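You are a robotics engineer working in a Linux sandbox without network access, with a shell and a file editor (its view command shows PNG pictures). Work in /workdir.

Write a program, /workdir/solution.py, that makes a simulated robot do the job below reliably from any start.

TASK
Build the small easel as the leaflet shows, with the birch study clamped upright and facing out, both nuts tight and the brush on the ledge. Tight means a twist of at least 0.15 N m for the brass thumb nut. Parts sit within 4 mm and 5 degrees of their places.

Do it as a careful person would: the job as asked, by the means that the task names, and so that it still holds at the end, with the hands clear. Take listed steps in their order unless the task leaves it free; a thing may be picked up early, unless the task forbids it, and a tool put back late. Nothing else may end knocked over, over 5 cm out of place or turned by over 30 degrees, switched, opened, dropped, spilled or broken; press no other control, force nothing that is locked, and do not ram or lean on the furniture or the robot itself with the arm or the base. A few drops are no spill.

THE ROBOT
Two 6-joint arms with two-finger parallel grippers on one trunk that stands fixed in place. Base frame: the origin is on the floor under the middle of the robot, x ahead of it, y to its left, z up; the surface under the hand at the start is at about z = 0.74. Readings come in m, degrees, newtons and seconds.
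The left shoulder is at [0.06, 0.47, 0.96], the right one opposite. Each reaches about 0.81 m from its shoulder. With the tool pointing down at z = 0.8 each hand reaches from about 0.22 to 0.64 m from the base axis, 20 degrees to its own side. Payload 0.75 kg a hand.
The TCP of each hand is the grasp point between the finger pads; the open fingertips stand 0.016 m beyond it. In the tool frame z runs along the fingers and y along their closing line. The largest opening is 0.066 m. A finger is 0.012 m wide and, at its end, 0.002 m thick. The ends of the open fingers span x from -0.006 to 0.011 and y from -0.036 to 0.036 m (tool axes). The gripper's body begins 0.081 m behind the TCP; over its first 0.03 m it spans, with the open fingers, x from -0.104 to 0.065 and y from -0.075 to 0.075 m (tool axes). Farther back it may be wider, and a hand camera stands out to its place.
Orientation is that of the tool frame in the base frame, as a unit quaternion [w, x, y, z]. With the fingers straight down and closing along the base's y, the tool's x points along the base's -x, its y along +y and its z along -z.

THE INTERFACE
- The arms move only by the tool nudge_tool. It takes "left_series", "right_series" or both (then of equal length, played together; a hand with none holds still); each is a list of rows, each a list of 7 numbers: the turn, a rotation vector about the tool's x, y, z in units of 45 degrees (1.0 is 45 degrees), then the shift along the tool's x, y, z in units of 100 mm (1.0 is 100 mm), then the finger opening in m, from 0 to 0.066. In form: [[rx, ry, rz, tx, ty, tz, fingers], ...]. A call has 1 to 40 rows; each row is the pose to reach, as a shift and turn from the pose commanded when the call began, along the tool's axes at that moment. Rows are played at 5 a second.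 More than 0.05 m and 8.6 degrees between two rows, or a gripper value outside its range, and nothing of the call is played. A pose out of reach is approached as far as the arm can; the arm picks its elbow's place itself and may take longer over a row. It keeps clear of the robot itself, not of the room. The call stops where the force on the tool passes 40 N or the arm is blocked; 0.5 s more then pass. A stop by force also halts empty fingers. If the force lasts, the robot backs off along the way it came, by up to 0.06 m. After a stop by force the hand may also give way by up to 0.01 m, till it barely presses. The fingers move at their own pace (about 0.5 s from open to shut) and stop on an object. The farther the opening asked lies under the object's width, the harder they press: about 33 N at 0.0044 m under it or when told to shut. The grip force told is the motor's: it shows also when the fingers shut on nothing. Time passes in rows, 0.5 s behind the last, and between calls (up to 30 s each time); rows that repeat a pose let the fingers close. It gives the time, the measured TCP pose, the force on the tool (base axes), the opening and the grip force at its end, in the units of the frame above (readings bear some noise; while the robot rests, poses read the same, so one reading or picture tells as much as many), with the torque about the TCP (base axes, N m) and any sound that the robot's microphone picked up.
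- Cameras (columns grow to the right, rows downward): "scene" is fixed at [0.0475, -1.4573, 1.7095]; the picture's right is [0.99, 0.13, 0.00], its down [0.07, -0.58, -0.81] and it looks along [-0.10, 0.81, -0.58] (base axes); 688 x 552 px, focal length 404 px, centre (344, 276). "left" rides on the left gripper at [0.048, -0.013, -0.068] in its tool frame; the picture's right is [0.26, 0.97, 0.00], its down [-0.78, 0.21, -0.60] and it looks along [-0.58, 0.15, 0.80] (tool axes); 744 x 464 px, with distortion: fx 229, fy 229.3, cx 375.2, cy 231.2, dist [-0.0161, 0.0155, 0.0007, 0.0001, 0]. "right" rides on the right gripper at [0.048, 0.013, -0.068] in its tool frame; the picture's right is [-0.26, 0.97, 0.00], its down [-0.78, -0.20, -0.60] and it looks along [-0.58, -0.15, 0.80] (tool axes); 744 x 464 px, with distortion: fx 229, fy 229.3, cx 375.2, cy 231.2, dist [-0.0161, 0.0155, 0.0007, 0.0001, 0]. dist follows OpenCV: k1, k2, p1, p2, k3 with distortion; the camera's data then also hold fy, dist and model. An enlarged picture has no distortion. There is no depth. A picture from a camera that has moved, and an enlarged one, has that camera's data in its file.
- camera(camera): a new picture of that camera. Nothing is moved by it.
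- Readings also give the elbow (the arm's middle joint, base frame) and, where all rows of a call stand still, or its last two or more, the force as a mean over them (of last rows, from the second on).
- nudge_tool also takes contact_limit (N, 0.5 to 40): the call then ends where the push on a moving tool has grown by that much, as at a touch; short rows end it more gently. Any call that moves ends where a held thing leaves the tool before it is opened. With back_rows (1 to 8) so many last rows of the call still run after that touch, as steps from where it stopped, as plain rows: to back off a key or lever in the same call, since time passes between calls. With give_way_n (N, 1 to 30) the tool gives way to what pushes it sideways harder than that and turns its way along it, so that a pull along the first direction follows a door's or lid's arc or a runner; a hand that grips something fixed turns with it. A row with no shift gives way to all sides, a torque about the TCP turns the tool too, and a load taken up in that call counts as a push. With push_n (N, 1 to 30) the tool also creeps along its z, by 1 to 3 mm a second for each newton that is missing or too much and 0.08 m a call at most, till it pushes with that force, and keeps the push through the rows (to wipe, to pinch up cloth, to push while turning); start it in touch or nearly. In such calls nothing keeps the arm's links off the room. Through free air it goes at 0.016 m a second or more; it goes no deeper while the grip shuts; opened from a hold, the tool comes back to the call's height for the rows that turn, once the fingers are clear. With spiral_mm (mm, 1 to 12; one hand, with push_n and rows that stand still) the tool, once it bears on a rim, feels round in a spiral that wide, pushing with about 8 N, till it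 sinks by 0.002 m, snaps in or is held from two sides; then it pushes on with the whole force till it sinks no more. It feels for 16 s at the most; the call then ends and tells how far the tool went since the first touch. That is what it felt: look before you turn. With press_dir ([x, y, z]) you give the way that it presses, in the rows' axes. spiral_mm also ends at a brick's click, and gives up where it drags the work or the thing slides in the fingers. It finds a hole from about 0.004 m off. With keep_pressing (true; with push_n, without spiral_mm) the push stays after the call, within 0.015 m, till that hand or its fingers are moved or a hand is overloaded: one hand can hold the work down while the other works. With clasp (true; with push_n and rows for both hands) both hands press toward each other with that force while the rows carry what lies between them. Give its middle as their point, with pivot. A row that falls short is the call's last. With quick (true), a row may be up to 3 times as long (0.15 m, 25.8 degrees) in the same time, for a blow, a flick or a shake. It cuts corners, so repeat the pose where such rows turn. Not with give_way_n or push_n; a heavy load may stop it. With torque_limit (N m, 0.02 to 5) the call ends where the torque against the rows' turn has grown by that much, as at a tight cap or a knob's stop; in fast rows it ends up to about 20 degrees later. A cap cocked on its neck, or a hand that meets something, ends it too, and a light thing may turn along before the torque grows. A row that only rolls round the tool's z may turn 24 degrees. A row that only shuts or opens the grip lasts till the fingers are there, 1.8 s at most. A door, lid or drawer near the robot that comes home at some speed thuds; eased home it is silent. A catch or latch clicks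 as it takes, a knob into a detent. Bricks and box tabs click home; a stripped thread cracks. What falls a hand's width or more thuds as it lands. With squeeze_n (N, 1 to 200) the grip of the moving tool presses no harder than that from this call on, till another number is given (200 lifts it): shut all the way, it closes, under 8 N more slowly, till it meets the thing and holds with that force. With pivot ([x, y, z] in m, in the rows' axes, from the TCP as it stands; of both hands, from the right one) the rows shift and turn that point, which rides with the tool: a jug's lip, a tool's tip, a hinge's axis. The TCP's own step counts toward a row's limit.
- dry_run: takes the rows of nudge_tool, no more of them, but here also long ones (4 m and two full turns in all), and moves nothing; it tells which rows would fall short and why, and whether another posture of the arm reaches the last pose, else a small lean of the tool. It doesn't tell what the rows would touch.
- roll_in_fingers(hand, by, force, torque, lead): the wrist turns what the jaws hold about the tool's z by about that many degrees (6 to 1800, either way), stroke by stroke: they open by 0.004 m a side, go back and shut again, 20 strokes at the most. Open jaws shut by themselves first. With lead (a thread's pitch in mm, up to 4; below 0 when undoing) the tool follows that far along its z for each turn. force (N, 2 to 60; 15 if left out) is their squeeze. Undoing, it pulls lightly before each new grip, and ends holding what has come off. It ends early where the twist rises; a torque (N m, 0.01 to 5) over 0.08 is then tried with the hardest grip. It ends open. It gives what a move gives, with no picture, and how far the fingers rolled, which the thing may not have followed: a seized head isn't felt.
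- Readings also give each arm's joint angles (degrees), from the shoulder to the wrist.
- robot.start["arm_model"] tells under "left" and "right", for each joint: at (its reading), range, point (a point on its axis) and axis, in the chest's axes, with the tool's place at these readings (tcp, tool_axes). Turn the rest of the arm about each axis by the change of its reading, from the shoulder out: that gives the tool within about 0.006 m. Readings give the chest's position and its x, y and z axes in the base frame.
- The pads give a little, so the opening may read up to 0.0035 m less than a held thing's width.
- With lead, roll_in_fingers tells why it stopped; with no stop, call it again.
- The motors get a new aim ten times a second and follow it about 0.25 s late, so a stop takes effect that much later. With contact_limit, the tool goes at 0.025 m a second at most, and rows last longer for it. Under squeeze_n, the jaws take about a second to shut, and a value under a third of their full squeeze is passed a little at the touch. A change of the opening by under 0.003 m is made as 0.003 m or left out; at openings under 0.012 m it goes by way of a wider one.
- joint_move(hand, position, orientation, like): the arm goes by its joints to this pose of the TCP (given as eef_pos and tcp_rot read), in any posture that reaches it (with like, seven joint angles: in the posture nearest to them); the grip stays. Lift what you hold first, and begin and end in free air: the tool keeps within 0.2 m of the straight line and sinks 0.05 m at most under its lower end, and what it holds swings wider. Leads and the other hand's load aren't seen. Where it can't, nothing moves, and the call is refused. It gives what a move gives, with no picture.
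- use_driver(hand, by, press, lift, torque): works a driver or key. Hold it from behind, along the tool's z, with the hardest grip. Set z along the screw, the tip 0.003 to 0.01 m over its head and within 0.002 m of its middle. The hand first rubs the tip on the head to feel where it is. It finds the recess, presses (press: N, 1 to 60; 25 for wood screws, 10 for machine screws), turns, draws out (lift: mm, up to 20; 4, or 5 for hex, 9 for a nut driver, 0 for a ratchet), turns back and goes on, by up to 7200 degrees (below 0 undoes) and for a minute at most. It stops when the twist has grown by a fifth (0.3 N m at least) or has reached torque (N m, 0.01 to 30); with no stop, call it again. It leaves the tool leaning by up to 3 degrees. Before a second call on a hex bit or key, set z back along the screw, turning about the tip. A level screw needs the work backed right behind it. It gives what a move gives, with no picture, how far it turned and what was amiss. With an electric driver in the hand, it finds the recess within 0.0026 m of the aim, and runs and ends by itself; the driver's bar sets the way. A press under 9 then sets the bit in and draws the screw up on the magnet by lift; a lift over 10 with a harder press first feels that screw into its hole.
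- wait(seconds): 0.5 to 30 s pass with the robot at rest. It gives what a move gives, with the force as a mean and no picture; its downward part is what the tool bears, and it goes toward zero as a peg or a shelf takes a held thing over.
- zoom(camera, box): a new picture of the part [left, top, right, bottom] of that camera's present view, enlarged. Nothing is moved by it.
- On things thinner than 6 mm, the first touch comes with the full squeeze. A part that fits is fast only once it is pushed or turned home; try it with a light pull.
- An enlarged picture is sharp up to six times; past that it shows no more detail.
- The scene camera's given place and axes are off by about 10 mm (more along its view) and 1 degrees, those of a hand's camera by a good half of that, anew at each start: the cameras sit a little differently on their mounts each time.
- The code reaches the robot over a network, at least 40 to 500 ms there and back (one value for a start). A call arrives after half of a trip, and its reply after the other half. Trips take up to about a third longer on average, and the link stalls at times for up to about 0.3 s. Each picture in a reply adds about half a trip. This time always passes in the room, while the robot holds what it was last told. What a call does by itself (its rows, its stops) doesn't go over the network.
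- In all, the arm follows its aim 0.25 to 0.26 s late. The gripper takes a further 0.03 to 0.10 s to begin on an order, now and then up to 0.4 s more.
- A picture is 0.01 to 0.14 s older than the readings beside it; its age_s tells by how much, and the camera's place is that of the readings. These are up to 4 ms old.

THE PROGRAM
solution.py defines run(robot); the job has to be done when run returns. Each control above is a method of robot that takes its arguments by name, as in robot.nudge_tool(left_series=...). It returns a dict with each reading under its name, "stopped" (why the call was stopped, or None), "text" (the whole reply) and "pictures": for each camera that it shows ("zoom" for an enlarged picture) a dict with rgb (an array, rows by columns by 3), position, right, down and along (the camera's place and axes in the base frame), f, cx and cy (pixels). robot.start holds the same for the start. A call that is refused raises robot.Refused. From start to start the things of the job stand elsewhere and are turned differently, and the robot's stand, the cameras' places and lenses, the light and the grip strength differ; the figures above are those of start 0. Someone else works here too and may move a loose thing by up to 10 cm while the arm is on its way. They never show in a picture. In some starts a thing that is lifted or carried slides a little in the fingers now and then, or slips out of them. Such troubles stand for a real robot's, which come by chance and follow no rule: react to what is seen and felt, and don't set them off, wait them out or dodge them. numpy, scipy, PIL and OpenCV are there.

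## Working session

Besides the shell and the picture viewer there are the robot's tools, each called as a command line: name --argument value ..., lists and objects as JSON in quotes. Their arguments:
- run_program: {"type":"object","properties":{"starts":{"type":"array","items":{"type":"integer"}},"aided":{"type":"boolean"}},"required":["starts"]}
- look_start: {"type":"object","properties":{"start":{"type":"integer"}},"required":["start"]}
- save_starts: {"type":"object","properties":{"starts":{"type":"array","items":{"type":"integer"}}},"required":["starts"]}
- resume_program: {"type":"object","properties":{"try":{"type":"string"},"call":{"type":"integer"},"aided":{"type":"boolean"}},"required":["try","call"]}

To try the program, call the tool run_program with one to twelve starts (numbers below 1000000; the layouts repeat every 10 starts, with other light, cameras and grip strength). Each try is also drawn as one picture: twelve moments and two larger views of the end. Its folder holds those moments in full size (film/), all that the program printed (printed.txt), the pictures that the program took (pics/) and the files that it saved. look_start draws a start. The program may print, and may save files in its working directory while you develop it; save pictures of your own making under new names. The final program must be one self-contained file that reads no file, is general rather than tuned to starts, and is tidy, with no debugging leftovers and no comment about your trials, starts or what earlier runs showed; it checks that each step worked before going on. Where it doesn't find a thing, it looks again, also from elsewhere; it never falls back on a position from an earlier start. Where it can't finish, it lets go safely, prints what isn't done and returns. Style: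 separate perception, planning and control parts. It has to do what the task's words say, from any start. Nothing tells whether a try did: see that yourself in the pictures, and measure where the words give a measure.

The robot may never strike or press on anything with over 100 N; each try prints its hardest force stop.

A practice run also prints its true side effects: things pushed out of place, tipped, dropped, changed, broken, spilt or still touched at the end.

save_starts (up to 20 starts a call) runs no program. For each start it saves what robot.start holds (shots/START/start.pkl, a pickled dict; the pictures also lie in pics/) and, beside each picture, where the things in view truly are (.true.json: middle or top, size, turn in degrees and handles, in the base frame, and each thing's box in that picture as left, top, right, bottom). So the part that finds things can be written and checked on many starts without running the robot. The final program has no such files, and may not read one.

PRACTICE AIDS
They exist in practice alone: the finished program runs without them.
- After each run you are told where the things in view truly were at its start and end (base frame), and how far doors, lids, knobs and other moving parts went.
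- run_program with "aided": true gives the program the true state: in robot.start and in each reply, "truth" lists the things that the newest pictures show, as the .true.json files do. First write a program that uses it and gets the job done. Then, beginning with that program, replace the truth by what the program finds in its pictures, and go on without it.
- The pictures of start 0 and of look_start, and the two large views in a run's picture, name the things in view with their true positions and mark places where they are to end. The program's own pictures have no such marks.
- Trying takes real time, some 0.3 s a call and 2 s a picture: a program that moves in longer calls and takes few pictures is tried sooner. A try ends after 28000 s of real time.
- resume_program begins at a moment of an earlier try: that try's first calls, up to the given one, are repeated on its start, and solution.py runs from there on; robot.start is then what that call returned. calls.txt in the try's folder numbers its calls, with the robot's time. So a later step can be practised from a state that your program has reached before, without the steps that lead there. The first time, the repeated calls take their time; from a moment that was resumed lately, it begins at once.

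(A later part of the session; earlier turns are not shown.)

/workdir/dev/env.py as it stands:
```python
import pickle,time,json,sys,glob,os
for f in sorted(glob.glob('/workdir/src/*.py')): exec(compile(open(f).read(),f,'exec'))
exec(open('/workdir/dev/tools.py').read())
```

```bash
cd /workdir; cat src/c_parts.py; cat dev/hooks.py
```

```text
LEAN = 10.9
SOCKETS = shift(-0.0253, 0, 0.0427) @ ry(LEAN)
SOCKET_DEPTH, POST_GAP, NUT_WIDTH = 0.030, 0.070, 0.0242
BOARD_HALF = np.array([0.175, 0.370])
TABLE_TOP, BOARD_THICKNESS = 0.740, 0.011
BOARD_TOP = TABLE_TOP + BOARD_THICKNESS
IN_FRONT = shift(0.49, 0, BOARD_TOP)
BOARD_FROM_BASE, HOLDER, RESTS = shift(-0.017), shift(0.135, -0.255), shift(-0.145)
STANDS = {"study": [HOLDER], "brush": [RESTS @ shift(z=0.014), RESTS @ shift(z=0.014) @ rz(180)]}
POSTS_ACROSS = (-70, 0, 70)


def base_shape():
    shape = Shape("wood")
    for y in (107, -107):
        shape.box(span(92.3), span(12, y), (3, 29), radius=1.3, ends=(False, True)).box(span(80), span(4, y), (0, 3), edges=False)
    shape.box(span(17), span(95), (-35, 0), frame=SOCKETS).box((61, 84.5), span(96), (6.8, 24.8), ends=(False, True))
    for y in POSTS_ACROSS:
        shape.rim(rectangle(0, y, 8.35, 9.4), 0, 1, SOCKETS)
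    return shape.done()


def post_shape(material, length, chamfer, inset):
    sections = [(0, inset), (chamfer, 0), (length - 5, 0), (length, 3)]
    return Shape(material).loft([(z, *span(8 - less), *span(9 - less)) for z, less in sections])


def ledge_shape():
    shape = Shape("wood").box((-42.8, 15.1), span(105), (0, 13.5))
    for x in ((-42.8, -39.6), (-24.9, -21.9)):
        shape.box(x, span(105), (11.5, 20.5), ends=(False, True))
    for y in POSTS_ACROSS:
        shape.rim(rectangle(0, y, 8.8, 9.8), 13.5, 1).rim(rectangle(0, y, 8.8, 9.8), 0, -1)
    return shape.done()


def study_shape():
    picture = rectangle(0, 0, 56.15, 83.6)
    return Shape("any").box(span(6), span(90), (0, 125)).rim(picture, 0, 1, shift(-0.006, 0, 0.0625) @ ry(-90)).done()


def clamp_shape():
    shape = Shape("wood").box(span(28), span(25), (0, 18.6))
    for frame in (np.eye(4), rz(180)):
        shape.loft([(-6.4, 26, 28, -25, 25), (2, 19.5, 28, -25, 25)], frame, ends=(True, False))
    return shape.rim(rectangle(0, 0, 8.55, 9.6), 18.6, 1).rim(rectangle(0, 0, 8.55, 9.6), 0, -1).done()


def rail_shape():
    shape = Shape("wood").box(span(15), span(90), (0, 14))
    for z, up in ((14, 1), (0, -1)):
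        shape.rim(rectangle(0, 0, 8.8, 9.8), z, up).rim(circle(4.5, 16, 70), z, up).rim(circle(4.5, 16, -70), z, up)
    return shape.done()


def nut_shape():
    shape = Shape("brass", 0.8).rod([(5.9, 12.65), (15.4, 12.65)], slack=0.3).rod([(0, 7.6), (6.8, 7.6)])
    shape.rod([(15, 10), (16, 10)], edges=False)
    shape.rim(circle(11.55, 32), 16, 1, hole=False, bevel=1).rim(circle(12.4, 32), 5.9, -1, hole=False, slack=0.55)
    return shape.rim(circle(3.35, 12), 16, 1, bevel=2).rim(circle(7.55, 20), 0, -1, hole=False).rim(circle(3.35, 12), 0, -1, bevel=2).done()


def brush_shape():
    """Only the painted handle has edges: its sides, the ball at its butt, and the ring where the paint ends."""
    along, handle = rx(-90), [(-82, 2.9), (-76, 3.5), (-60, 4.55), (-40, 5.3), (20, 5.3), (37, 5.1)]
    shape = Shape("teal").rod(handle, along, slack=0.25).rod([(37.7, 5.3), (60, 5.3), (85, 4.5)], along, edges=False)
    for roll, side in itertools.product(range(0, 180, 30), (1, -1)):
        shape.line(ry(roll), (-1, -82.2, 0), (1, -82.2, 0), EX, EY, 2.9, side, 0.4)
    for roll in range(0, 360, 20):
        shape.line(ry(roll), (-1, 37, 5.1), (1, 37, 5.1), EZ, unit(0.1 * EY - EZ), slack=0.5)
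    return shape.rod([(-85, 1), (-82, 1)], along, edges=False).done()


def with_fittings(shape):
    """Adds the study's holder and the brush's rests, which stand on the board."""
    for side in (1, -1):
        for x in ((7, 21), (-21, -7)):
            shape.box(x, span(8, 60 * side), (0, 28), frame=HOLDER, edges=False)
        shape.box(span(13), span(4.5, 28.5 * side), (0, 17), frame=RESTS, edges=False)
    return shape.done()


def board_shape():
    return with_fittings(Shape("board", 4).box(*(span(1000 * half) for half in BOARD_HALF), (-1000 * BOARD_THICKNESS, 0)))


FITTINGS = with_fittings(Shape("wood"))
SHAPES = {
    "board": board_shape(), "base": base_shape(), "ledge": ledge_shape(), "study": study_shape(),
    "upright": post_shape("wood", 205, 3.1, 1.8).rod([(205, 2.7), (230.5, 2.7)]).rim(circle(2.2, 8), 231, 1, hole=False, slack=0.3).done(),
    "mast": post_shape("dark wood", 250, 5, 3).done(), "clamp": clamp_shape(), "rail": rail_shape(), "nut": nut_shape(), "brush": brush_shape(),
}
FRAME, NUTS = ("upright 1", "upright 2", "ledge", "mast", "study", "clamp", "rail"), ("nut 1", "nut 2")
LOOSE_PARTS = ("study", "ledge", "mast", "upright 1", "upright 2", "rail", "clamp", "brush", "nut 1", "nut 2")
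WAYS_TO_LIE = {
    "base": [np.eye(4)], "brush": [np.eye(4)], "rail": [np.eye(4), ry(90)], "nut": [np.eye(4), rx(180), rx(90)],
    "upright": [ry(90), ry(90) @ rz(90)], "mast": [ry(90), ry(90) @ rz(90)], "study": [np.eye(4), ry(90), ry(-90)],
    "ledge": [np.eye(4), rx(180), ry(90), ry(-90)], "clamp": [np.eye(4), rx(180), rx(90), ry(90)],
}


def kind(name):
    """'upright 2' is of the kind 'upright'."""
    return name.split()[0]


def shape_of(name):
    return SHAPES[kind(name)]


def laid(name, rotation, x=0.0, y=0.0):
    """The pose of a part that lies on the board, turned so and with its middle at x, y."""
    shape = shape_of(name)
    heights = (shape.point if kind(name) == "nut" else shape.corners) @ rotation[2, :3]
    middle = rotation[:3, :3] @ shape.centre
    return pose(rotation, (x - middle[0], y - middle[1], BOARD_TOP - heights.min()))


def middle_of(name, place):
    return apply(place, shape_of(name).centre)


SIDES = ("left", "right")
OTHER = {"left": "right", "right": "left"}
SHOULDERS = {"left": shift(0.06, 0.47, 0), "right": shift(0.06, -0.47, 0)}
MOUNTS = {"left": pose(turn([-31.2, -23.96, 72.41]), [0.0485, -0.0125, -0.0668]),
          "right": pose(turn([-25.71, -33.35, 100.82]), [0.0473, 0.0116, -0.0684])}
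FINGER = [(-81, -21, 21, 6, 22), (-58, -27, 28, 6, 23), (-40, -23, 21, 5.5, 24), (-22, -15.4, 15.9, 3.8, 18.7), (16, -1.35, 8.55, -0.13, 1.5)]
FULLY_OPEN = 0.066
PINCH = np.array([0.003, 0, 0.014])


def finger_section(z, opening, sign, more=0.0):
    x0, x1, y0, y1 = (np.interp(z, [row[0] for row in FINGER], [row[k] for row in FINGER]) for k in range(1, 5))
    return (z, x0 - more, x1 + more, *sorted((sign * (opening / 2 + y0 - min(more, 0.6)), sign * (opening / 2 + y1 + more))))


def finger_tips(opening):
    """The straight ends of both fingers, whose edges show how the camera is mounted."""
    shape = Shape("finger", 1)
    for sign in (1, -1):
        shape.loft([finger_section(z, 1000 * opening, sign) for z in (-22, 16)], radius=0, ends=(False, True))
    return shape.done()


@functools.lru_cache(maxsize=None)
def finger_shadows(millimetres):
    """Both fingers, a little enlarged, as they hide things from a camera."""
    shape = Shape("finger")
    for sign in (1, -1):
        for levels, more in (((-22, 16.8), 0.9), ((-36, -21), 1.5), ((-58, -33), 4), ((-81, -57), 4)):
            shape.loft([finger_section(z, millimetres, sign, more) for z in levels], radius=0, edges=False)
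    return shape.box(span(24), span(75), (-100, -72), edges=False).done()


@functools.lru_cache(maxsize=None)
def finger_blocks(millimetres):
    """Both fingers in thin slices, as they collide."""
    shape, levels = Shape("finger"), (-81, -58, -44, -30, -17, -6, 2, 8, 13, 16)
    for sign, pair in itertools.product((1, -1), zip(levels, levels[1:])):
        shape.loft([finger_section(z, millimetres, sign) for z in pair], edges=False)
    return shape.done()


def solid_boxes(*boxes):
    shape = Shape("robot")
    for x, y, z, *frame in boxes:
        shape.box(x, y, z, frame=frame[0] if frame else np.eye(4), edges=False)
    return shape.done()


def hand_shape(side):
    """The last block is the one that can meet the arm's own forearm."""
    return solid_boxes((span(22), span(75), (-100, -81)), (span(29), span(75), (-116, -100)), ((-45, 26), span(26), (-165, -105)),
                       (span(28), span(32), (-222, -160)), (span(10), span(10), (-28, -2), MOUNTS[side]),
                       ((20, 55), span(6, 1000 * MOUNTS[side][1, 3]), (-96, -80)), ((-70, -30), span(14), (-150, -118)),
                       ((-28, 23), span(23), (-17, 21), shift(-0.085, 0, -0.126) @ ry(25)))


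HANDS = {side: hand_shape(side) for side in SIDES}
LINKS = {1: solid_boxes(((-30, 30), span(45), (0, 320)), ((0, 90), span(50), (270, 335))),
         2: solid_boxes((span(32), span(40), (-20, 300)))}



# ---------------------------------------------------------------- DEV HOOKS
import pickle,time,base64,zlib,traceback,os
np.set_printoptions(precision=1,suppress=True,linewidth=200)
class Counting:
    def __init__(s,robot,n): s.robot,s.start,s.n,s.clock,s.truth=robot,robot.start,n,0,{}
    def __getattr__(s,name):
        f=getattr(s.robot,name)
        if name=='Refused': return f
        def call(**kw):
            s.n+=1; r=f(**kw); s.clock=r.get('clock',s.clock)
            if r.get('truth'): s.truth=r['truth']
            extra=[l for l in r['text'].split('\n') if not l.startswith(('left_','right_','chest','clock','right joints','left joints','stops so far','truth')) and name not in('zoom','camera')]
            if extra: log('   !',name,' | '.join(extra)[:600])
            return r
        return call
R=None; LOGF=None; SHOTS=[]; CUR=[None]
def log(*a):
    LOGF.write('%4d %5.0f '%(R.n,R.clock)+' '.join(str(x) for x in a)+'\n'); LOGF.flush()
def short(v):
    if isinstance(v,np.ndarray): return str((v[:3,3]*1e3)) if v.shape==(4,4) else (str(v.round(3)) if v.size<4 else '..')
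    if isinstance(v,Grasps): return 'pinch%s z%s y%s'%(apply(v.poses[0],PINCH)*1e3,v.poses[0][:3,2],v.poses[0][:3,1])
    if isinstance(v,Step): return '%s %.1f'%(v.action,v.cost)
    if isinstance(v,float): return '%.4f'%v
    if isinstance(v,(list,tuple)): return '['+','.join(short(x) for x in v[:4])+']'
    return str(v)[:40]
def trace(cls,name,after=None,before=True):
    f=getattr(cls,name)
    def g(self,*a,**k):
        if before: log('>',name,*map(short,a))
        r=f(self,*a,**k)
        if after: after(self,r,*a,**k)
        return r
    setattr(cls,name,g)
def flush_pic():
    if CUR[0] is None: return
    n,side,pic,items,state=CUR[0]; CUR[0]=None
    im=np.clip(pic.rgb,0,255).astype(np.uint8); raw=im.copy(); y=16
    for name,fit in items:
        for u,a in zip(fit.outline.pixels,fit.agree): cv2.circle(im,tuple(int(v) for v in np.rint(u*8)),9,(0,200,0) if a>.3 else (255,0,0),-1,cv2.LINE_AA,3)
    cv2.putText(im,'%d %s '%(n,side)+' '.join('%s %.2f'%(a,f.quality) for a,f in items),(4,y),0,.5,(255,0,255),1,cv2.LINE_AA)
    cv2.imwrite('v%04d.jpg'%n,im[...,::-1],[1,85])
    if KEEP: pickle.dump((side,pic.f,pic.centre,pic.tint,state),open('v%04d.pkl'%n,'wb'))
    if items: log('    see',n,side,' '.join('%s %.2f/%d%s'%(a,f.quality,f.count,'/s%.2f'%f.support if f.support<.25 else '') for a,f in items))
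def state_of(T): return pickle.dumps(T.__dict__)
def new_pic(eyes,pic,side,*a,**k): flush_pic(); CUR[0]=(R.n,side,pic,[],state_of(eyes.tracker))
trace(Eyes,'picture',new_pic,False)
def took(T,r,frame,name,fit):
    if CUR[0]: CUR[0][3].append((name,fit))
trace(Tracker,'take',took,False)
LAST=[None]
trace(Eyes,'fit',lambda e,f,*a,**k:LAST.__setitem__(0,f if LAST[0] is None or (f and f.quality>LAST[0].quality) else LAST[0]),False)
def measured(eyes,ok,side,pic,name,*a,**k):
    if ok is not None and not ok and CUR[0]: CUR[0][3].append(('BAD-'+name,LAST[0]))
    LAST[0]=None
trace(Eyes,'measure',measured,False)
for n in ('look','survey','calibrate'): trace(Eyes,n,lambda *a,**k:flush_pic(),False)
def followed(arm,ok,path,pace,free=True,**k):
    T=arm.tracker; goal=T.linkage(arm.side).tool(path[-1])@T.local[arm.side]; e=(arm.tool()-goal)[:3,3]*1e3
    log('    move',arm.side,'%.0fmm'%(1e3*np.linalg.norm(ARM.tool(path[-1])[:3,3]-ARM.tool(path[0])[:3,3])),'' if free else 'contact','' if ok else 'STOPPED','err',e,'%.1fdeg'%apart(goal,arm.tool())[1],'F',np.array(arm.reply[arm.side+'_ft_force']),'w %.1f'%(1e3*T.opening[arm.side]))
trace(Arm,'follow',followed,False)
trace(Arm,'grip',lambda a,r,o:log('    grip',a.side,'%.1f -> %.1f'%(o*1e3,r*1e3),a.reply[a.side+'_finger_force']),False)
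trace(Arm,'resume')
trace(Dragging,'inspect',lambda d,r,*a,**k:log('  * drag',d.name,d.tracker.local[d.name][:3,3]*1e3,'yaw %.1f wrist %.1f'%(heading(d.tracker.local[d.name]),d.wrist()[2]),'friction %.1f'%d.friction,'study',(d.tracker.local['study'][:3,3]*1e3),turn_of(inv(SOCKETS)@d.tracker.local['study'])),False)
for n in ('park','find','visit','reach_for','let_go','hand_over','lay','watch'): trace(Handling,n)
def inspected(s,r,*a,**k):
    T=s.tracker; g=to_twist(inv(T.local[s.name])) 
    log('  * %s offs'%s.name,(s.offsets()*1e3).ravel(),'turn',turn_of(inv(s.place(0))@T.place(s.name)),'doubt %.2f'%(1e3*s.doubt()),'pinch',apply(inv(T.local[s.name]),PINCH)*1e3,'z',(inv(T.local[s.name])[:3,2]*57.3))
trace(Seating,'inspect',inspected,False)
for n in ('line_up','lower'): trace(Seating,n)
trace(Screwing,'sweep',lambda s,r,*a,**k:log('  * twist %.3f idle %.3f roll %.0f small %d'%(s.twist(),np.median(s.idle),s.roll(),s.small_steps)),False)
trace(Screwing,'inspect',lambda s,r,*a,**k:log('  * nut height %.2f'%(1e3*s.height()),apply(inv(s.axis())@s.arm.tool(),NUT_PINCH)*1e3),False)
trace(Planner,'grasp_along',lambda p,r,name,places:log('PLAN drag',name,len(places),short(r) if r else None,places[-1][:3,3]*1e3),False)
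for n in ('first_step','next_step'): trace(Planner,n,lambda p,r,name,*a,**k:log('PLAN',name,short(r) if r else None,r and p.tracker.linkage(r[0]).solve(r[2].place@r[1].poses[0]).round()),False)
def report(job):
    T=job.tracker
    for n in T.children('base'):
        k=FITTINGS_OF[kind(n)]; e=min((inv(SOCKETS@s@a)@T.local[n] for s in k.seats for a in k.alike),key=lambda m:apart(m,np.eye(4))[0]+1e-4*apart(m,np.eye(4))[1])
        log('  = ',n,e[:3,3]*1e3,turn_of(e))
def save(job):
    d={'n':R.n,'T':job.tracker.__dict__,'tint':job.eyes.tint,'lens':{s:(l.f,l.centre,l.size) for s,l in job.eyes.lens.items()},
       'arms':{s:dict(command=a.command,direction=a.direction,fingers=a.fingers,lag=a.lag.__dict__,reply={k:v for k,v in a.reply.items() if k not in('pictures','arm_model')}) for s,a in job.arms.items()},
       'job':{k:v for k,v in job.__dict__.items() if k not in('robot','tracker','arms','eyes','planner','seat')},'step':STEP[0]}
    pickle.dump(d,open('ck%04d.pkl'%R.n,'wb')); log('CHECKPOINT',R.n)
STEP=[0]
_advance=Job.advance
def advance(job,*a,**k): save(job); return _advance(job,*a,**k)
Job.advance=advance
_drag=Job.drag
def drag(job,*a,**k): save(job); return _drag(job,*a,**k)
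Job.drag=drag
_init=Trouble.__init__
def tinit(s,*a): log('TROUBLE',*a); _init(s,*a)
Trouble.__init__=tinit
def run(robot):
    global R,LOGF
    LOGF=open('log.txt','w'); t0=time.time()
    if RESUME:
        d=pickle.loads(zlib.decompress(base64.b64decode(RESUME))); R=Counting(robot,d['n'])
        R.start=dict(d['arms']['left']['reply'],pictures={s:dict(f=l[0],cx=l[1][0]+.5,cy=l[1][1]+.5,rgb=np.zeros((l[2][1],l[2][0],3))) for s,l in d['lens'].items()}); R.start['chest position']=[0,0,.96]
        job=Job(R); job.tracker.__dict__.update(d['T']); job.eyes.tint=d['tint']; job.__dict__.update(d['job'])
        for s,a in d['arms'].items(): job.arms[s].lag.__dict__.update(a.pop('lag')); job.arms[s].__dict__.update(a)
        first=d['step']
    else: R=Counting(robot,0); job=Job(R); first=0
    try:
        if 'experiment' in globals(): experiment(job)
        else:
            for k,step in enumerate(job.steps()):
                if k>=UNTIL: break
                if k>=first: STEP[0]=k; log('STEP',k); save(job); step(); report(job)
            STEP[0]=k+(k<UNTIL)
    except Trouble as t:
        print('Not done:',t); save(job)
        if GIVE: job.give_up()
    except Exception: log(traceback.format_exc()); print(traceback.format_exc()[-900:])
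    flush_pic(); save(job)
    T=job.tracker
    for n in T.parts(): log('END',n,T.parent[n],middle_of(n,T.place(n))*1e3,'%.1f'%heading(T.place(n)@(ry(-90) if kind(n) in('mast','upright') else np.eye(4))))
    print('calls',R.n,'clock',R.clock,'real %.0f'%(time.time()-t0),'cpu %.0f'%time.process_time())
```

```bash
cd /workdir; cat src/f_tracker.py src/h_eyes.py
```

```text
# ============================================================================
# PERCEPTION 2: keeping track of the parts and of the arms' own errors
# ============================================================================

JOINT_ERROR = np.array([0.8, 0.8, 0.8, 2.0, 1.5, 2.0])
WOBBLE = spread(0.35, 0.08)
FIT_FLOOR = spread(0.12, 0.07)


class Tracker:
    """A Kalman filter over a tree of poses. Each arm is a chain of root, joints, tool (named by its side)
    and camera. A part hangs on the room, on the base or on the tool that holds it."""

    def __init__(self, chest):
        self.parent, self.local, self.slot, self.lever, self.lost = {}, {}, {}, {}, {}
        self.covariance = np.zeros((0, 0))
        self.readings = {side: np.zeros(6) for side in SIDES}
        self.offsets = {side: np.zeros(6) for side in SIDES}
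        self.opening = {side: FULLY_OPEN for side in SIDES}
        self.add("trunk", "room", shift(*chest), spread((0.1, 0.1, 8), 0.05))
        for side in SIDES:
            self.add(side + " root", "trunk", SHOULDERS[side], spread(3, 0.25))
            self.add(side + " joints", side + " root", np.eye(4), np.diag(np.radians(JOINT_ERROR) ** 2))
            self.add(side, side + " joints", np.eye(4), WOBBLE)
            self.add(side + " camera", side, MOUNTS[side], spread((3.5, 3.5, 6), 0.6))

    def add(self, name, parent, local, covariance):
        """Enters a pose, and forgets what was known of it."""
        if name not in self.slot:
            self.slot[name] = slice(len(self.covariance), len(self.covariance) + 6)
            self.covariance = np.pad(self.covariance, (0, 6))
        slot = self.slot[name]
        self.covariance[slot], self.covariance[:, slot] = 0, 0
        self.covariance[slot, slot] = covariance
        self.parent[name], self.local[name] = parent, local
        self.lost.pop(name, None)

    def forget(self, name):
        """A part is not where it was. The easel counts as in the way there till it has been found."""
        if self.knows(name):
            self.lost[name] = self.place(name)
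            if name != "base":
                del self.parent[name]

    def knows(self, name):
        return name in self.parent and name not in self.lost

    def parts(self):
        return [name for name in self.parent if kind(name) in SHAPES]

    def children(self, parent):
        return [name for name in self.parts() if self.parent[name] == parent]

    def held(self, side):
        return next(iter(self.children(side)), None)

    def place(self, name):
        return np.eye(4) if name == "room" else self.place(self.parent[name]) @ self.local[name]

    def angles(self, side):
        """The true joint angles."""
        return self.readings[side] + self.offsets[side]

    def linkage(self, side):
        return Linkage(self.place(side + " root"))

    def slope(self, name):
        """The twist of a pose for each error in the filter."""
        if name == "room":
            return np.zeros((6, len(self.covariance)))
        slope = adjoint(inv(self.local[name])) @ self.slope(self.parent[name])
        slope[:, self.slot[name]] += self.lever.get(name, np.eye(6))
        return slope

    def between(self, frame, name):
        """The pose of name in the axes of frame, and its slope."""
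        relative = inv(self.place(frame)) @ self.place(name)
        return relative, self.slope(name) - adjoint(inv(relative)) @ self.slope(frame)

    def belief(self, frame, name):
        """The pose of name in the axes of frame, and its covariance."""
        relative, slope = self.between(frame, name)
        return relative, slope @ self.covariance @ slope.T

    def attach(self, name, parent):
        self.local[name], slope = self.between(parent, name)
        change = np.eye(len(self.covariance))
        change[self.slot[name]] = slope
        self.parent[name], self.covariance = parent, change @ self.covariance @ change.T

    def loosen(self, name, covariance):
        self.covariance[self.slot[name], self.slot[name]] += covariance

    def moved(self, side, readings):
        """Takes new joint readings. The tool's small unexplained error fades as the arm moves on."""
        keep, slot = np.exp(-np.sqrt(np.abs(readings - self.readings[side]).max() / 25)), self.slot[side]
        self.covariance[slot] *= keep
        self.covariance[:, slot] *= keep
        self.loosen(side, (1 - keep ** 2) * WOBBLE)
        self.local[side], self.readings[side] = blend(np.eye(4), self.local[side], keep), readings
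        self.bend(side)

    def bend(self, side):
        self.local[side + " joints"], self.lever[side + " joints"] = ARM.tool(self.angles(side)), ARM.jacobian(self.angles(side))

    def step(self, change):
        for name in self.parent:
            if name in self.lever:
                self.offsets[kind(name)] += np.degrees(change[self.slot[name]])
                self.bend(kind(name))
            else:
                self.local[name] = self.local[name] @ from_twist(change[self.slot[name]])

    def correct(self, frame, name, place, information, pull=np.zeros(6)):
        """Takes a measurement of name in the axes of frame. Its cost for a twist t
        from place is t @ information @ t / 2 - pull @ t."""
        total = np.zeros(len(self.covariance))
        for _ in range(3):
            relative, slope = self.between(frame, name)
            miss = to_twist(inv(place) @ relative) - slope @ total
            gain = self.covariance @ slope.T @ np.linalg.inv(np.eye(6) + information @ slope @ self.covariance @ slope.T)
            change = gain @ (pull - information @ miss) - total
            self.step(change)
            total += change
        self.covariance = self.covariance - gain @ information @ slope @ self.covariance
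        self.covariance = (self.covariance + self.covariance.T) / 2

    def take(self, frame, name, fit):
        """Takes a Fit, trusting it no further than FIT_FLOOR."""
        soften = np.linalg.inv(np.eye(6) + fit.information @ FIT_FLOOR)
        self.correct(frame, name, fit.place, soften @ fit.information, soften @ fit.pull)

    def assume(self, frame, name, place, covariance, axes=np.eye(4)):
        """Takes it that name lies at place, within a covariance given in axes (a pose in those of name)."""
        back = adjoint(inv(axes))
        self.correct(frame, name, place, back.T @ np.linalg.inv(covariance) @ back)


# ============================================================================
# PERCEPTION 4: looking through the hands' cameras
# ============================================================================

FAIR, GOOD, SUPPORTED = 0.55, 0.76, 0.16


class Eyes:
    """Takes pictures, and brings what they show into the tracker."""

    def __init__(self, robot, tracker):
        self.robot, self.tracker = robot, tracker
        self.lens = {side: Picture(robot.start["pictures"][side]) for side in SIDES}
        self.tint = {side: np.zeros(2) for side in SIDES}

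    def picture(self, side, points=None):
        """A picture that is enlarged on some points of the room, or the whole view."""
        lens = self.lens[side]
        middle, half = lens.size / 2, lens.size / 2
        if points is not None:
            seen = apply(inv(self.tracker.place(side + " camera")), np.reshape(points, (-1, 3)))
            pixels = np.clip(lens.project(seen), 0, lens.size)
            low, high = pixels.min(axis=0) - 8, pixels.max(axis=0) + 8
            half = half * np.clip(((high - low) / lens.size).max(), 1 / 6, 1)
            middle = np.clip((low + high) / 2, half, lens.size - half)
        reply = self.robot.zoom(camera=side, box=[int(round(v)) for v in np.r_[middle - half, middle + half]])
        return Picture(reply["pictures"]["zoom"], self.tint[side])

    def bodies(self, side, without=()):
        """All that can hide a part from a camera: shapes and their poses in the camera's axes."""
        tracker, bodies = self.tracker, []
        for name in tracker.parts():
            if name not in without:
                bodies.append((shape_of(name), tracker.place(name)))
        for arm in (side, OTHER[side]):
            bodies.append((finger_shadows(round(1000 * tracker.opening[arm])), tracker.place(arm)))
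        frames = tracker.linkage(OTHER[side]).frames(tracker.angles(OTHER[side]))
        bodies += [(HANDS[OTHER[side]], frames[6]), (LINKS[1], frames[1]), (LINKS[2], frames[2])]
        back = inv(tracker.place(side + " camera"))
        return [(shape, back @ place) for shape, place in bodies]

    def shadows(self, side, name):
        return [solid for shape, place in self.bodies(side, (name,)) for solid in shape.solids_at(place, 0.0003)]

    def calibrate(self, side):
        """Learns how the camera is mounted from the ends of its own fingers."""
        tracker, camera = self.tracker, side + " camera"
        tips = finger_tips(tracker.opening[side])
        picture = self.picture(side, apply(tracker.place(side), tips.corners * [1.5, 1.25, 1]))
        fit = fit_shape(picture, tips, *tracker.belief(camera, side))
        if fit and fit.quality > GOOD:
            tracker.take(camera, side, fit)
            return True
        return False

    def balance(self, side, picture):
        """Takes the board's colour as grey from now on."""
        grid = np.stack(np.meshgrid(*(np.linspace(-0.9, 0.9, 30) * half for half in BOARD_HALF), [0]), axis=-1).reshape(-1, 3)
        points = apply(self.tracker.belief(side + " camera", "board")[0], grid)
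        points = points[(points[:, 2] > 0.05) & picture.contains(picture.project(points), 2)]
        points = points[~hidden(points, self.shadows(side, "board"))]
        if len(points) > 100:
            self.tint[side] = picture.tint = picture.tint + np.median(picture.hues(picture.sample(picture.project(points)[None])[0]), axis=1)

    def fit(self, side, picture, name, slack, move=np.eye(4)):
        prior, covariance = self.tracker.belief(side + " camera", name)
        return fit_shape(picture, shape_of(name), prior @ move, covariance + slack, self.shadows(side, name))

    def slips(self, name):
        """Long ways that a held part may have slid along the fingers or swung round them, in its own axes."""
        pinch = inv(self.tracker.local[name]) @ shift(*PINCH)
        length = np.eye(3)[shape_of(name).size.argmax()]
        swings = [pinch @ ry(sign * angle) @ inv(pinch) for angle in (18, 36, 54, 72) for sign in (1, -1)]
        return swings + [shift(*sign * way * length) for way in (0.015, 0.03, 0.045) for sign in (1, -1)]

    def slacks(self, name):
        """How far a part may have got from where it was: left alone, after a touch, and after a slip or a push."""
        shape, tracker = shape_of(name), self.tracker
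        parent = tracker.parent[name]
        if parent in SIDES:
            carry = adjoint(inv(tracker.local[name]) @ shift(*PINCH))
            widths = (0.1, 0.1), ((1.2, 0.2, 1.2), (0.6, 2, 0.6)), ((5, 1, 5), (4, 9, 3))
            return [carry @ spread(*width) @ carry.T for width in widths]
        if parent == "base":
            widths = (0.02, 0.02), (0.3, 0.3), (3, 3)
        elif name in ("base", "board"):
            widths = (0, 0), ((0.5, 0.5, 0), (0, 0, 0.2)), ((7, 7, 0), (0, 0, 4))
        else:
            widths = (0.02, 0.02), ((1.5, 1.5, 0.1), (0.1, 0.1, 1)), ((8, 8, 3), (5, 5, 8))
        return [shape.spread(*width, inv(tracker.place(name))) for width in widths]

    def measure(self, side, picture, name, touched=False):
        """Refines a part's pose, and tells whether the picture confirmed it. None where too little of the part is in view."""
        def worth(fit):
            return fit.quality - 0.35 * (touched and name != "base" and fit.support < SUPPORTED)

        slacks = self.slacks(name)
        best, used = self.fit(side, picture, name, slacks[touched]), slacks[touched]
        if best is None or best.count < 12:
            return None
        tries = [(np.eye(4), 0)] if worth(best) < (GOOD if touched else FAIR) else []
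        if touched and self.tracker.parent[name] in SIDES:
            tries += [(move, GOOD) for move in self.slips(name)]
        count = best.count
        for move, least in tries:
            if not least or worth(best) < FAIR + 0.05:
                wide = self.fit(side, picture, name, slacks[2], move)
                if wide and worth(wide) > max(worth(best) + 0.1, least) and wide.count > 0.6 * count:
                    best, used = wide, slacks[2] * (25 if least else 1)
        sound = worth(best) > FAIR
        if sound:
            self.tracker.loosen(name, used)
            self.tracker.take(side + " camera", name, best)
        return sound

    def look(self, side, names, points, touched=()):
        """Measures the base and the named parts in a new picture of some points. Gives the parts that it showed."""
        picture = self.picture(side, points)
        names = [name for name in dict.fromkeys(["base", *names]) if self.tracker.knows(name)]
        return {name for name in names if self.measure(side, picture, name, name in touched)}

    def whole(self, name, grow=0.008):
        """Points of the room that enclose a part."""
        shape = shape_of(name)
        corners = shape.corners.reshape(-1, 3)
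        return apply(self.tracker.place(name), corners + np.sign(corners - shape.centre) * grow)

    def rest(self, name):
        """Tells the tracker that a part lies flat, where it seems to and is well on the board."""
        tracker = self.tracker
        place = tracker.place(name)
        flat, middle = flat_near(name, place), middle_of(name, place)
        margin = min(0.03, shape_of(name).size.max() / 2)
        inside = name in ("base", "board") or np.all(np.abs(apply(inv(tracker.place("board")), middle)[:2]) < BOARD_HALF - margin)
        rise, tilt = middle[2] - middle_of(name, flat)[2], 12 if kind(name) == "nut" else 6
        if name != "brush" and inside and (name == "base" or apart(flat, place)[1] < tilt and -0.015 < rise < 0.005):
            axes = pose(inv(flat), shape_of(name).centre)
            tracker.assume("room", name, flat, spread((200, 200, 0.25), (0.12, 0.12, 200)), axes)

    def shown(self, side, covered, points):
        """Which points (camera axes) are in the camera's whole view, and not at a covered pixel."""
        pixels = self.lens[side].project(points)
        inside = self.lens[side].contains(pixels, 12) & (points[..., 2] > 0.02)
        columns, rows = np.moveaxis(pixels * inside[..., None], -1, 0).astype(int)
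        return inside & ~covered[rows, columns]

    def identify(self, side, name, guesses, least):
        """Enlarges the spot of some guesses (poses in the room) and enters the one that fits, if any does."""
        tracker, shape, camera = self.tracker, shape_of(name), side + " camera"
        reach = np.array(list(itertools.product((-0.014, 0.014), repeat=3)))
        picture = self.picture(side, apply(guesses[0], shape.corners).reshape(-1, 1, 3) + reach)
        back, others = inv(tracker.place(camera)), self.shadows(side, name)
        doubt = shape.spread(8 if name == "base" else 3.5, 3 if shape.size.max() > 0.1 else 8)
        enough = FAIR + (0.07 if kind(name) == "nut" else 0.17)

        def best_of(places):
            fits = [fit_shape(picture, shape, back @ place, doubt, others) for place in places]
            whole = [fit for fit in fits if fit and fit.count > (least - 0.25) * len(Outline(picture, shape, fit.place))]
            return max(whole, key=lambda fit: fit.quality, default=None)

        fit = best_of(guesses)
        if kind(name) == "nut" and not (fit and fit.quality > enough):
            fit = best_of(guesses + leaning_nuts(guesses[0]))
        if not (fit and fit.quality > enough):
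            return False
        tracker.add(name, "room", tracker.place(camera) @ fit.place, shape.spread(40, 10))
        tracker.take(camera, name, fit)
        self.rest(name)
        return True

    def search(self, side, picture, name, covered, thorough):
        """Looks for a part anywhere in the whole view: lying in its usual way or, if thorough, in any.
        Gives the poses at which it may lie but does not show well enough."""
        tracker, camera, hints = self.tracker, self.tracker.place(side + " camera"), []
        solids = [solid for part in tracker.parts() if part not in ("board", name) and tracker.parent[part] != name
                  for solid in shape_of(part).solids_at(tracker.belief(side + " camera", part)[0])]
        if tracker.knows("board") and name not in STANDS:
            solids += FITTINGS.solids_at(tracker.belief(side + " camera", "board")[0])
        zone = zone_over(tracker.place("board"), 0.12 if thorough else 0.03) if tracker.knows("board") else zone_over(IN_FRONT, 0.1)
        explained = covered | silhouette(picture, solids)
        guesses = candidates(picture, camera, name, explained, 4 if thorough else 1, zone)
        if name in STANDS:
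            guesses = [tracker.place("board") @ stand for stand in STANDS[name]] + (guesses if thorough or name != "study" else [])
        if name in tracker.lost:
            guesses = guesses[:8] + [tracker.lost[name]] + guesses[8:]
        least = 0.6 if name == "base" else 0.75 if thorough else 0.9
        for _ in range(4 if thorough else 3 if name in tracker.lost else 2):
            near = [np.linalg.norm(middle_of(name, guess)[:2] - middle_of(name, guesses[0])[:2]) < 0.04 for guess in guesses]
            if guesses and self.shown(side, covered, apply(inv(camera) @ guesses[0], shape_of(name).point)).mean() < least:
                hints.append(guesses[0])
            elif guesses and self.identify(side, name, list(itertools.compress(guesses, near))[:8], least):
                return []
            guesses = [guess for guess, tried in zip(guesses, near) if not tried]
        return hints[:1]

    def covered(self, side, own=False):
        """The pixels of the whole view that the robot covers, or only the camera's own hand."""
        bodies = self.bodies(side, self.tracker.parts())[:1 if own else None]
        return silhouette(self.lens[side], [solid for shape, place in bodies for solid in shape.solids_at(place)])

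    def survey(self, side, wanted, thorough=False):
        """Measures all known parts in the whole view and searches it for the wanted ones.
        Gives points of the room that deserve a better look."""
        tracker, picture, hints = self.tracker, self.picture(side), []
        covered = self.covered(side)[:picture.size[1], :picture.size[0]]
        if not tracker.knows("base"):
            hints = [apply(place, SHAPES["base"].point) for place in self.search(side, picture, "base", covered, False)]
        if not tracker.knows("base"):
            return hints
        if not tracker.knows("board"):
            tracker.add("board", "room", tracker.place("base") @ BOARD_FROM_BASE, spread((12, 12, 0.05), (0.02, 0.02, 2)))
        self.balance(side, picture)
        for name in ["base", "board"] + [name for name in tracker.children("room") if name not in ("base", "board")]:
            self.measure(side, picture, name)
        for name in wanted:
            if not tracker.knows(name):
                hints += [apply(place, shape_of(name).point) for place in self.search(side, picture, name, covered, thorough)]
        return hints
```

```bash
cd /workdir; cat dev/lg.sh; for s in 40 41 45; do echo == $s; awk '/STEP 8/,/STEP 9/' runs/031_start$s/log.txt | grep -E "PLAN|drag study|TROUBLE" | cut -c1-170 | head -28; done
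```

```text
#!/bin/bash
# lg.sh run from to [pattern to drop]
awk -v a=$2 -v b=$3 '$1>=a && $1<=b' /workdir/runs/$1*/log.txt | grep -v "CHECKP\|> find\|${4:-xxxx}" | sed 's/ \+/ /g; s/ \[\[.*//' | cut -d' ' -f2,4- | cut -c1-${W:-170}
== 40
 296   455 PLAN drag study 25 [right,pinch[  0. -45.  70.] z[ 0.  1. -0.] y[-1. -0. -0.],10] [ 474.6 -116.1  809.7]
 311   486   * drag study [-35.9 -66.5  59.6] yaw 1.0 wrist 1.2 friction 1.2 study [-35.9 -66.5  59.6] [-0.   0.2  1. ]
 314   488   * drag study [-36.2 -60.1  59.6] yaw 0.9 wrist 1.1 friction 1.8 study [-36.2 -60.1  59.6] [0.  0.1 0.9]
 317   490   * drag study [-36.7 -50.3  59.7] yaw 0.8 wrist 1.0 friction 1.9 study [-36.7 -50.3  59.7] [-0.   0.   0.8]
 320   491   * drag study [-36.5 -41.6  59.7] yaw 0.8 wrist 1.1 friction 1.9 study [-36.5 -41.6  59.7] [ 0.  -0.1  0.8]
 325   496   * drag study [-36.3 -41.4  60. ] yaw 0.6 wrist 1.2 friction 1.9 study [-36.3 -41.4  60. ] [0.1 1.2 0.5]
 327   504 PLAN drag study 15 [right,pinch[  0.  -83.5  63. ] z[ 0.1  1.  -0. ] y[-1.   0.1 -0. ],15] [ 474.7 -115.6  809.7]
 339   527   * drag study [-36.3 -34.   59.8] yaw -1.3 wrist 0.5 friction 1.3 study [-36.3 -34.   59.8] [ 0.1  0.8 -1.3]
 342   529   * drag study [-35.4 -28.3  59.7] yaw -0.5 wrist 2.3 friction 2.5 study [-35.4 -28.3  59.7] [-0.2  0.5 -0.4]
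 345   530   * drag study [-34.9 -27.6  60. ] yaw -0.2 wrist 2.1 friction 2.5 study [-34.9 -27.6  60. ] [-0.4  0.7 -0.2]
 345   530 TROUBLE the study does not slide
 351   542 PLAN drag study 11 [right,pinch[  0.  -83.5  63. ] z[ 0.1  1.  -0. ] y[-1.   0.1 -0. ],11] [ 476.1 -111.9  809.7]
 363   565   * drag study [-35.2 -28.3  59.6] yaw -0.1 wrist 0.9 friction 2.2 study [-35.2 -28.3  59.6] [-0.1  0.9 -0.1]
 366   567   * drag study [-35.  -27.7  60.1] yaw -0.2 wrist 1.2 friction 2.5 study [-35.  -27.7  60.1] [-0.3  0.8 -0.2]
 369   569   * drag study [-35.  -25.9  61.1] yaw -0.2 wrist 0.6 friction 2.5 study [-35.  -25.9  61.1] [ 0.8  1.7 -0.2]
 372   571   * drag study [-24.9 -22.5  53.7] yaw -7.3 wrist 0.2 friction 2.5 study [-24.9 -22.5  53.7] [-3.1  2.3 -7. ]
 375   574   * drag study [-27.1 -21.8  54.7] yaw -5.4 wrist 1.4 friction 2.5 study [-27.1 -21.8  54.7] [-3.2  2.  -5.2]
 378   576   * drag study [-33.7  -7.6  59.1] yaw 0.4 wrist 1.4 friction 2.5 study [-33.7  -7.6  59.1] [-0.7  1.9  0.4]
 381   578   * drag study [-34.   -7.1  58.7] yaw 0.0 wrist 0.6 friction 2.5 study [-34.   -7.1  58.7] [-0.4  2.   0.1]
 381   578 TROUBLE the study does not slide
 387   592 PLAN drag study 6 [right,pinch[  0.  -83.5  90. ] z[ 0.1  1.  -0.2] y[ 1.  -0.1  0. ],6] [492.  -59.1 809.6]
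 400   617   * drag study [-35.  -28.1  60.6] yaw -0.2 wrist -0.2 friction 2.5 study [-35.  -28.1  60.6] [-0.5  1.9 -0.2]
 403   619   * drag study [-34.9  -4.7  61. ] yaw -0.1 wrist -0.6 friction 2.5 study [-34.9  -4.7  61. ] [-1.   1.7 -0.1]
 406   621   * drag study [-24.7 -15.1  63.7] yaw 0.2 wrist -0.6 friction 2.5 study [-24.7 -15.1  63.7] [-0.3  2.3  0.2]
 409   624   * drag study [-29.1 -15.   56.9] yaw 0.6 wrist -2.0 friction 2.5 study [-29.1 -15.   56.9] [-0.   2.3  0.5]
 412   626   * drag study [-36.6 -20.6  61.1] yaw -2.6 wrist -3.3 friction 2.5 study [-36.6 -20.6  61.1] [-0.8 -0.1 -2.6]
 415   629   * drag study [-35.1 -27.5  62.6] yaw -0.9 wrist -1.7 friction 2.5 study [-35.1 -27.5  62.6] [-1.7  1.6 -0.8]
 420   633   * drag study [-35.6 -28.4  60.3] yaw -0.9 wrist -1.9 friction 2.5 study [-35.6 -28.4  60.3] [-0.1  1.6 -0.9]
== 41
 335   550 PLAN drag study 25 [right,pinch[  0. -45.  70.] z[ 0.  1. -0.] y[-1. -0. -0.],10] [419.  -69.5 809.5]
 348   578   * drag study [-35.7 -67.9  59.4] yaw 0.5 wrist 0.8 friction 1.6 study [-35.7 -67.9  59.4] [-0.1 -0.1  0.5]
 351   580   * drag study [-35.9 -59.5  59.4] yaw 0.8 wrist 1.0 friction 2.2 study [-35.9 -59.5  59.4] [-0.1 -0.1  0.7]
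 354   582   * drag study [-36.3 -51.2  59.5] yaw 0.6 wrist 0.9 friction 2.5 study [-36.3 -51.2  59.5] [-0.1 -0.   0.6]
 357   584   * drag study [-36.7 -42.   59.7] yaw 0.6 wrist 0.9 friction 2.5 study [-36.7 -42.   59.7] [-0.1 -0.   0.6]
 362   589   * drag study [-36.7 -41.6  59.9] yaw 0.2 wrist 0.9 friction 2.5 study [-36.7 -41.6  59.9] [0.1 1.4 0.2]
 364   598 PLAN drag study 15 [right,pinch[  0.  -83.5  63. ] z[ 0.  1. -0.] y[-1. -0. -0.],15] [419.3 -68.8 809.5]
 376   624   * drag study [-36.3 -34.2  59.4] yaw 0.4 wrist 0.7 friction 1.7 study [-36.3 -34.2  59.4] [0.  0.2 0.4]
 379   626   * drag study [-36.4 -26.3  59.6] yaw 0.6 wrist 0.9 friction 2.3 study [-36.4 -26.3  59.6] [-0.   0.2  0.6]
 382   628   * drag study [-36.8 -16.7  59.8] yaw 0.6 wrist 1.0 friction 2.5 study [-36.8 -16.7  59.8] [-0.1  0.3  0.6]
 385   630   * drag study [-37.4  -8.2  60. ] yaw 0.2 wrist 0.5 friction 2.5 study [-37.4  -8.2  60. ] [0.1 1.6 0.1]
 388   632   * drag study [-37.6  -1.   59.9] yaw 0.1 wrist 0.4 friction 2.5 study [-37.6  -1.   59.9] [0.  1.8 0.1]
 391   634   * drag study [-37.5   0.7  60. ] yaw 0.0 wrist 0.4 friction 2.2 study [-37.5   0.7  60. ] [0.1 1.8 0. ]
 394   635   * drag study [-35.5  -2.4  59.6] yaw -0.3 wrist 0.1 friction 1.3 study [-35.5  -2.4  59.6] [-0.   1.7 -0.3]
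 397   637   * drag study [-35.7  -1.7  59.7] yaw -0.1 wrist 0.3 friction 2.0 study [-35.7  -1.7  59.7] [ 0.1  1.6 -0.1]
 400   639   * drag study [-37.4  -0.1  60.1] yaw 0.0 wrist 0.4 friction 1.9 study [-37.4  -0.1  60.1] [0.  1.8 0. ]
 405   644   * drag study [-37.3   0.2  60.1] yaw 0.0 wrist 0.5 friction 1.9 study [-37.3   0.2  60.1] [0.1 2.2 0. ]
== 45
 334   540 PLAN drag study 26 [right,pinch[  0. -45.  70.] z[ 0.  1. -0.] y[-1. -0. -0.],11] [ 417.6 -125.6  809.6]
 347   569   * drag study [-36.2 -68.   59.5] yaw 0.8 wrist 0.7 friction 2.0 study [-36.2 -68.   59.5] [-0.   0.4  0.8]
 350   571   * drag study [-36.2 -56.   59.6] yaw 0.7 wrist 0.7 friction 1.7 study [-36.2 -56.   59.6] [ 0.  -0.1  0.7]
 353   573   * drag study [-36.8 -49.2  60. ] yaw 0.7 wrist 0.7 friction 2.0 study [-36.8 -49.2  60. ] [ 0.1 -0.   0.7]
 356   575   * drag study [-37.  -40.4  59.9] yaw 0.7 wrist 0.8 friction 1.9 study [-37.  -40.4  59.9] [0.  0.2 0.7]
 361   581   * drag study [-36.6 -40.2  60. ] yaw 0.3 wrist 0.7 friction 1.9 study [-36.6 -40.2  60. ] [0.1 1.5 0.3]
 363   588 PLAN drag study 15 [right,pinch[  0.  -83.5  63. ] z[ 0.  1. -0.] y[-1. -0. -0.],15] [ 418.2 -125.2  809.5]
 376   614   * drag study [-35.7 -32.1  59.1] yaw 0.1 wrist 0.4 friction 1.0 study [-35.7 -32.1  59.1] [-0.  -0.3  0.1]
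 379   617   * drag study [-36.  -25.8  59.5] yaw 0.5 wrist 0.8 friction 2.1 study [-36.  -25.8  59.5] [-0.2 -0.   0.5]
 382   619   * drag study [-36.3 -17.2  59.7] yaw 0.4 wrist 0.8 friction 2.5 study [-36.3 -17.2  59.7] [-0.2  0.4  0.4]
 385   621   * drag study [-37.   -6.8  59.6] yaw -0.0 wrist 0.3 friction 1.6 study [-37.   -6.8  59.6] [-0.2  1.4 -0. ]
 388   623   * drag study [-37.6  -0.7  60. ] yaw -0.1 wrist 0.2 friction 2.0 study [-37.6  -0.7  60. ] [-0.2  1.7 -0.1]
 391   625   * drag study [-37.3  -0.2  60.3] yaw -0.0 wrist 0.4 friction 2.2 study [-37.3  -0.2  60.3] [-0.3  1.4 -0. ]
 394   627   * drag study [-35.2  -2.4  59.8] yaw -0.3 wrist -0.0 friction 1.4 study [-35.2  -2.4  59.8] [-0.2  1.6 -0.3]
 397   629   * drag study [-37.6  -1.9  60. ] yaw -0.5 wrist -0.1 friction 1.6 study [-37.6  -1.9  60. ] [-0.1  2.  -0.5]
 400   631   * drag study [-37.4  -1.6  60.3] yaw -0.3 wrist 0.0 friction 2.5 study [-37.4  -1.6  60.3] [-0.2  1.8 -0.3]
 405   636   * drag study [-37.2  -1.6  60. ] yaw -0.1 wrist 0.4 friction 2.5 study [-37.2  -1.6  60. ] [-0.   2.4 -0.1]
```

```bash
cd /workdir; cat dev/t28.py; cat dev/mock.py | head -80
```

```text
exec(open('dev/env.py').read()); exec(open('dev/mock.py').read()); np.set_printoptions(precision=3)
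for n in map(int,sys.argv[1]):
    T=world(n); P=Planner(T); print('layout',n,BASES[n],[k for k in LOOSE_PARTS if not T.knows(k)])
    for name in ('upright 1','upright 2','ledge','mast','study','clamp','rail','brush'):
        if not T.knows(name): continue
        if name in sys.argv[2].split(','):
            pretend(T,P,name)
            if name=='study':
                r=P.grasp_along(name,P.seats(name)[:1]); print('   slide',T.local[name][1,3].round(3),r and (r[0],r[1].costs,apply(r[1].poses[0],PINCH)*1e3,describe(T,r[0],T.place(name)@r[1].poses[0])))
        if name=='brush': break
        T.add(name,'base',inv(T.place('base'))@P.seats(name)[0],spread(.1,.1))
        if name=='rail' and 'drag' in sys.argv[2]:
            t=time.time(); home=T.place('base'); L=P.lane(home,lambda p:2*P.nut_costs(p))
            print('  lane',len(L),L[-1,:2,3]-home[:2,3],P.nut_costs(L[-1:]),'%.1fs'%(time.time()-t))
            print('   nut q',[T.linkage('right').solve(L[-1]@SOCKETS@s@shift(z=h)@ry(180)).round() for s in FITTINGS_OF['nut'].seats[:1] for h in (.02,)])
            r=P.grasp_along('base',L[::-3][::-1]); print('   grasp',len(L[::-3]),r and (r[0],r[2],r[1].costs,apply(r[1].poses[0],PINCH)*1e3,describe(T,r[0],home@r[1].poses[0]),describe(T,r[0],L[-1]@r[1].poses[0])),'%.1fs'%(time.time()-t))
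BASES={0:(.507,-.12),1:(.457,-.07),2:(.507,-.07),3:(.507,-.02),4:(.507,-.02),5:(.457,-.12),6:(.557,-.02),7:(.457,-.07),8:(.507,-.02),9:(.457,-.07)}
def things(n):
    T={}
    for f in glob.glob(f'/workdir/shots/{n}/pics/*.true.json'):
        for t in json.load(open(f))['things']: T[(t['name'],tuple(np.round(t['centre'][:2],2)))]=t
    return list(T.values())
def world(n):
    T=Tracker([0,0,.96]); b=BASES[n]; cov=spread(.1,.1)
    T.add('base','room',shift(*b,.751),cov); T.add('board','room',shift(*b,.751)@BOARD_FROM_BASE,cov); T.add('study','room',T.place('board')@HOLDER,cov)
    T.add('brush','room',T.place('board')@RESTS@shift(z=.014),cov); c={'upright':0,'nut':0}
    for t in sorted(things(n),key=lambda t:t['centre'][1]):
        k={'easel upright':'upright','easel mast':'mast','easel ledge':'ledge','easel clamp block':'clamp','easel head rail':'rail','brass thumb nut':'nut'}.get(t['name'])
        if not k: continue
        name=k
        if k in c: c[k]+=1; name=f'{k} {c[k]}'
        P=laid(name,rz(t['yaw']+90)@WAYS_TO_LIE[k][0],*t['centre'][:2])
        if k=='nut' and t['tilt']>20: P=pose(ry(t['tilt']),t['centre'])@shift(z=-.008)
        T.add(name,'room',P,cov)
    for s in SIDES: T.moved(s,T.linkage(s).solve(RESTING[s][0]))
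    return T
def describe(T,side,tool): 
    z=tool[:3,2]; return 'az %.0f pitch %.0f q %s'%(np.degrees(np.arctan2(z[1],z[0])),np.degrees(np.arcsin(-z[2])),np.round(T.linkage(side).solve(tool)).astype(int))
def pretend(T,P,name,steps=None,verbose=True,once=False):
    t=time.time(); r=P.first_step(name,steps)
    for k in range(3):
        if not r: print('   ',name,'NO PLAN'); break
        side,g,step=r
        if T.parent[name]=='room':
            tool=T.place(name)@g.poses[0]; print(f'  {name}: {side} picks at',apply(g.poses[0],PINCH)*1e3,describe(T,side,tool))
            T.moved(side,T.linkage(side).solve(shift(z=.05)@tool)); T.add(name,side,inv(g.poses[0]),spread(.1,.1)); T.opening[side]=g.widths[0]
        print(f'      {step.action} cost {step.cost:.1f}',describe(T,side,step.place@g.poses[0]),middle_of(name,step.place).round(3),'%.1fs'%(time.time()-t)); t=time.time()
        goal=T.linkage(side).solve((P.approach(name) if step.action=='seat' else shift(z=.05*(step.action=='lay')))@step.place@g.poses[0])
        if P.route(side,goal) is None: print('      NO ROUTE')
        T.moved(side,T.linkage(side).solve(RESTING[side][0])); T.opening[side]=.066
        if step.action=='hand over':
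            o=OTHER[side]; T.moved(o,T.linkage(o).solve(step.place@step.grasp.poses[0])); T.add(name,o,inv(step.grasp.poses[0]),spread(.1,.1)); T.opening[o]=step.grasp.widths[0]
            print('         to',apply(step.grasp.poses[0],PINCH)*1e3); r=P.next_step(name,steps)
        elif step.action=='lay':
            T.add(name,'room',step.place,spread(.1,.1))
            if once: return
            r=P.first_step(name)
        else: T.add(name,'base',inv(T.place('base'))@step.place,spread(.1,.1)); return
    T.add(name,'base',inv(T.place('base'))@P.seats(name)[0],spread(.1,.1))
```

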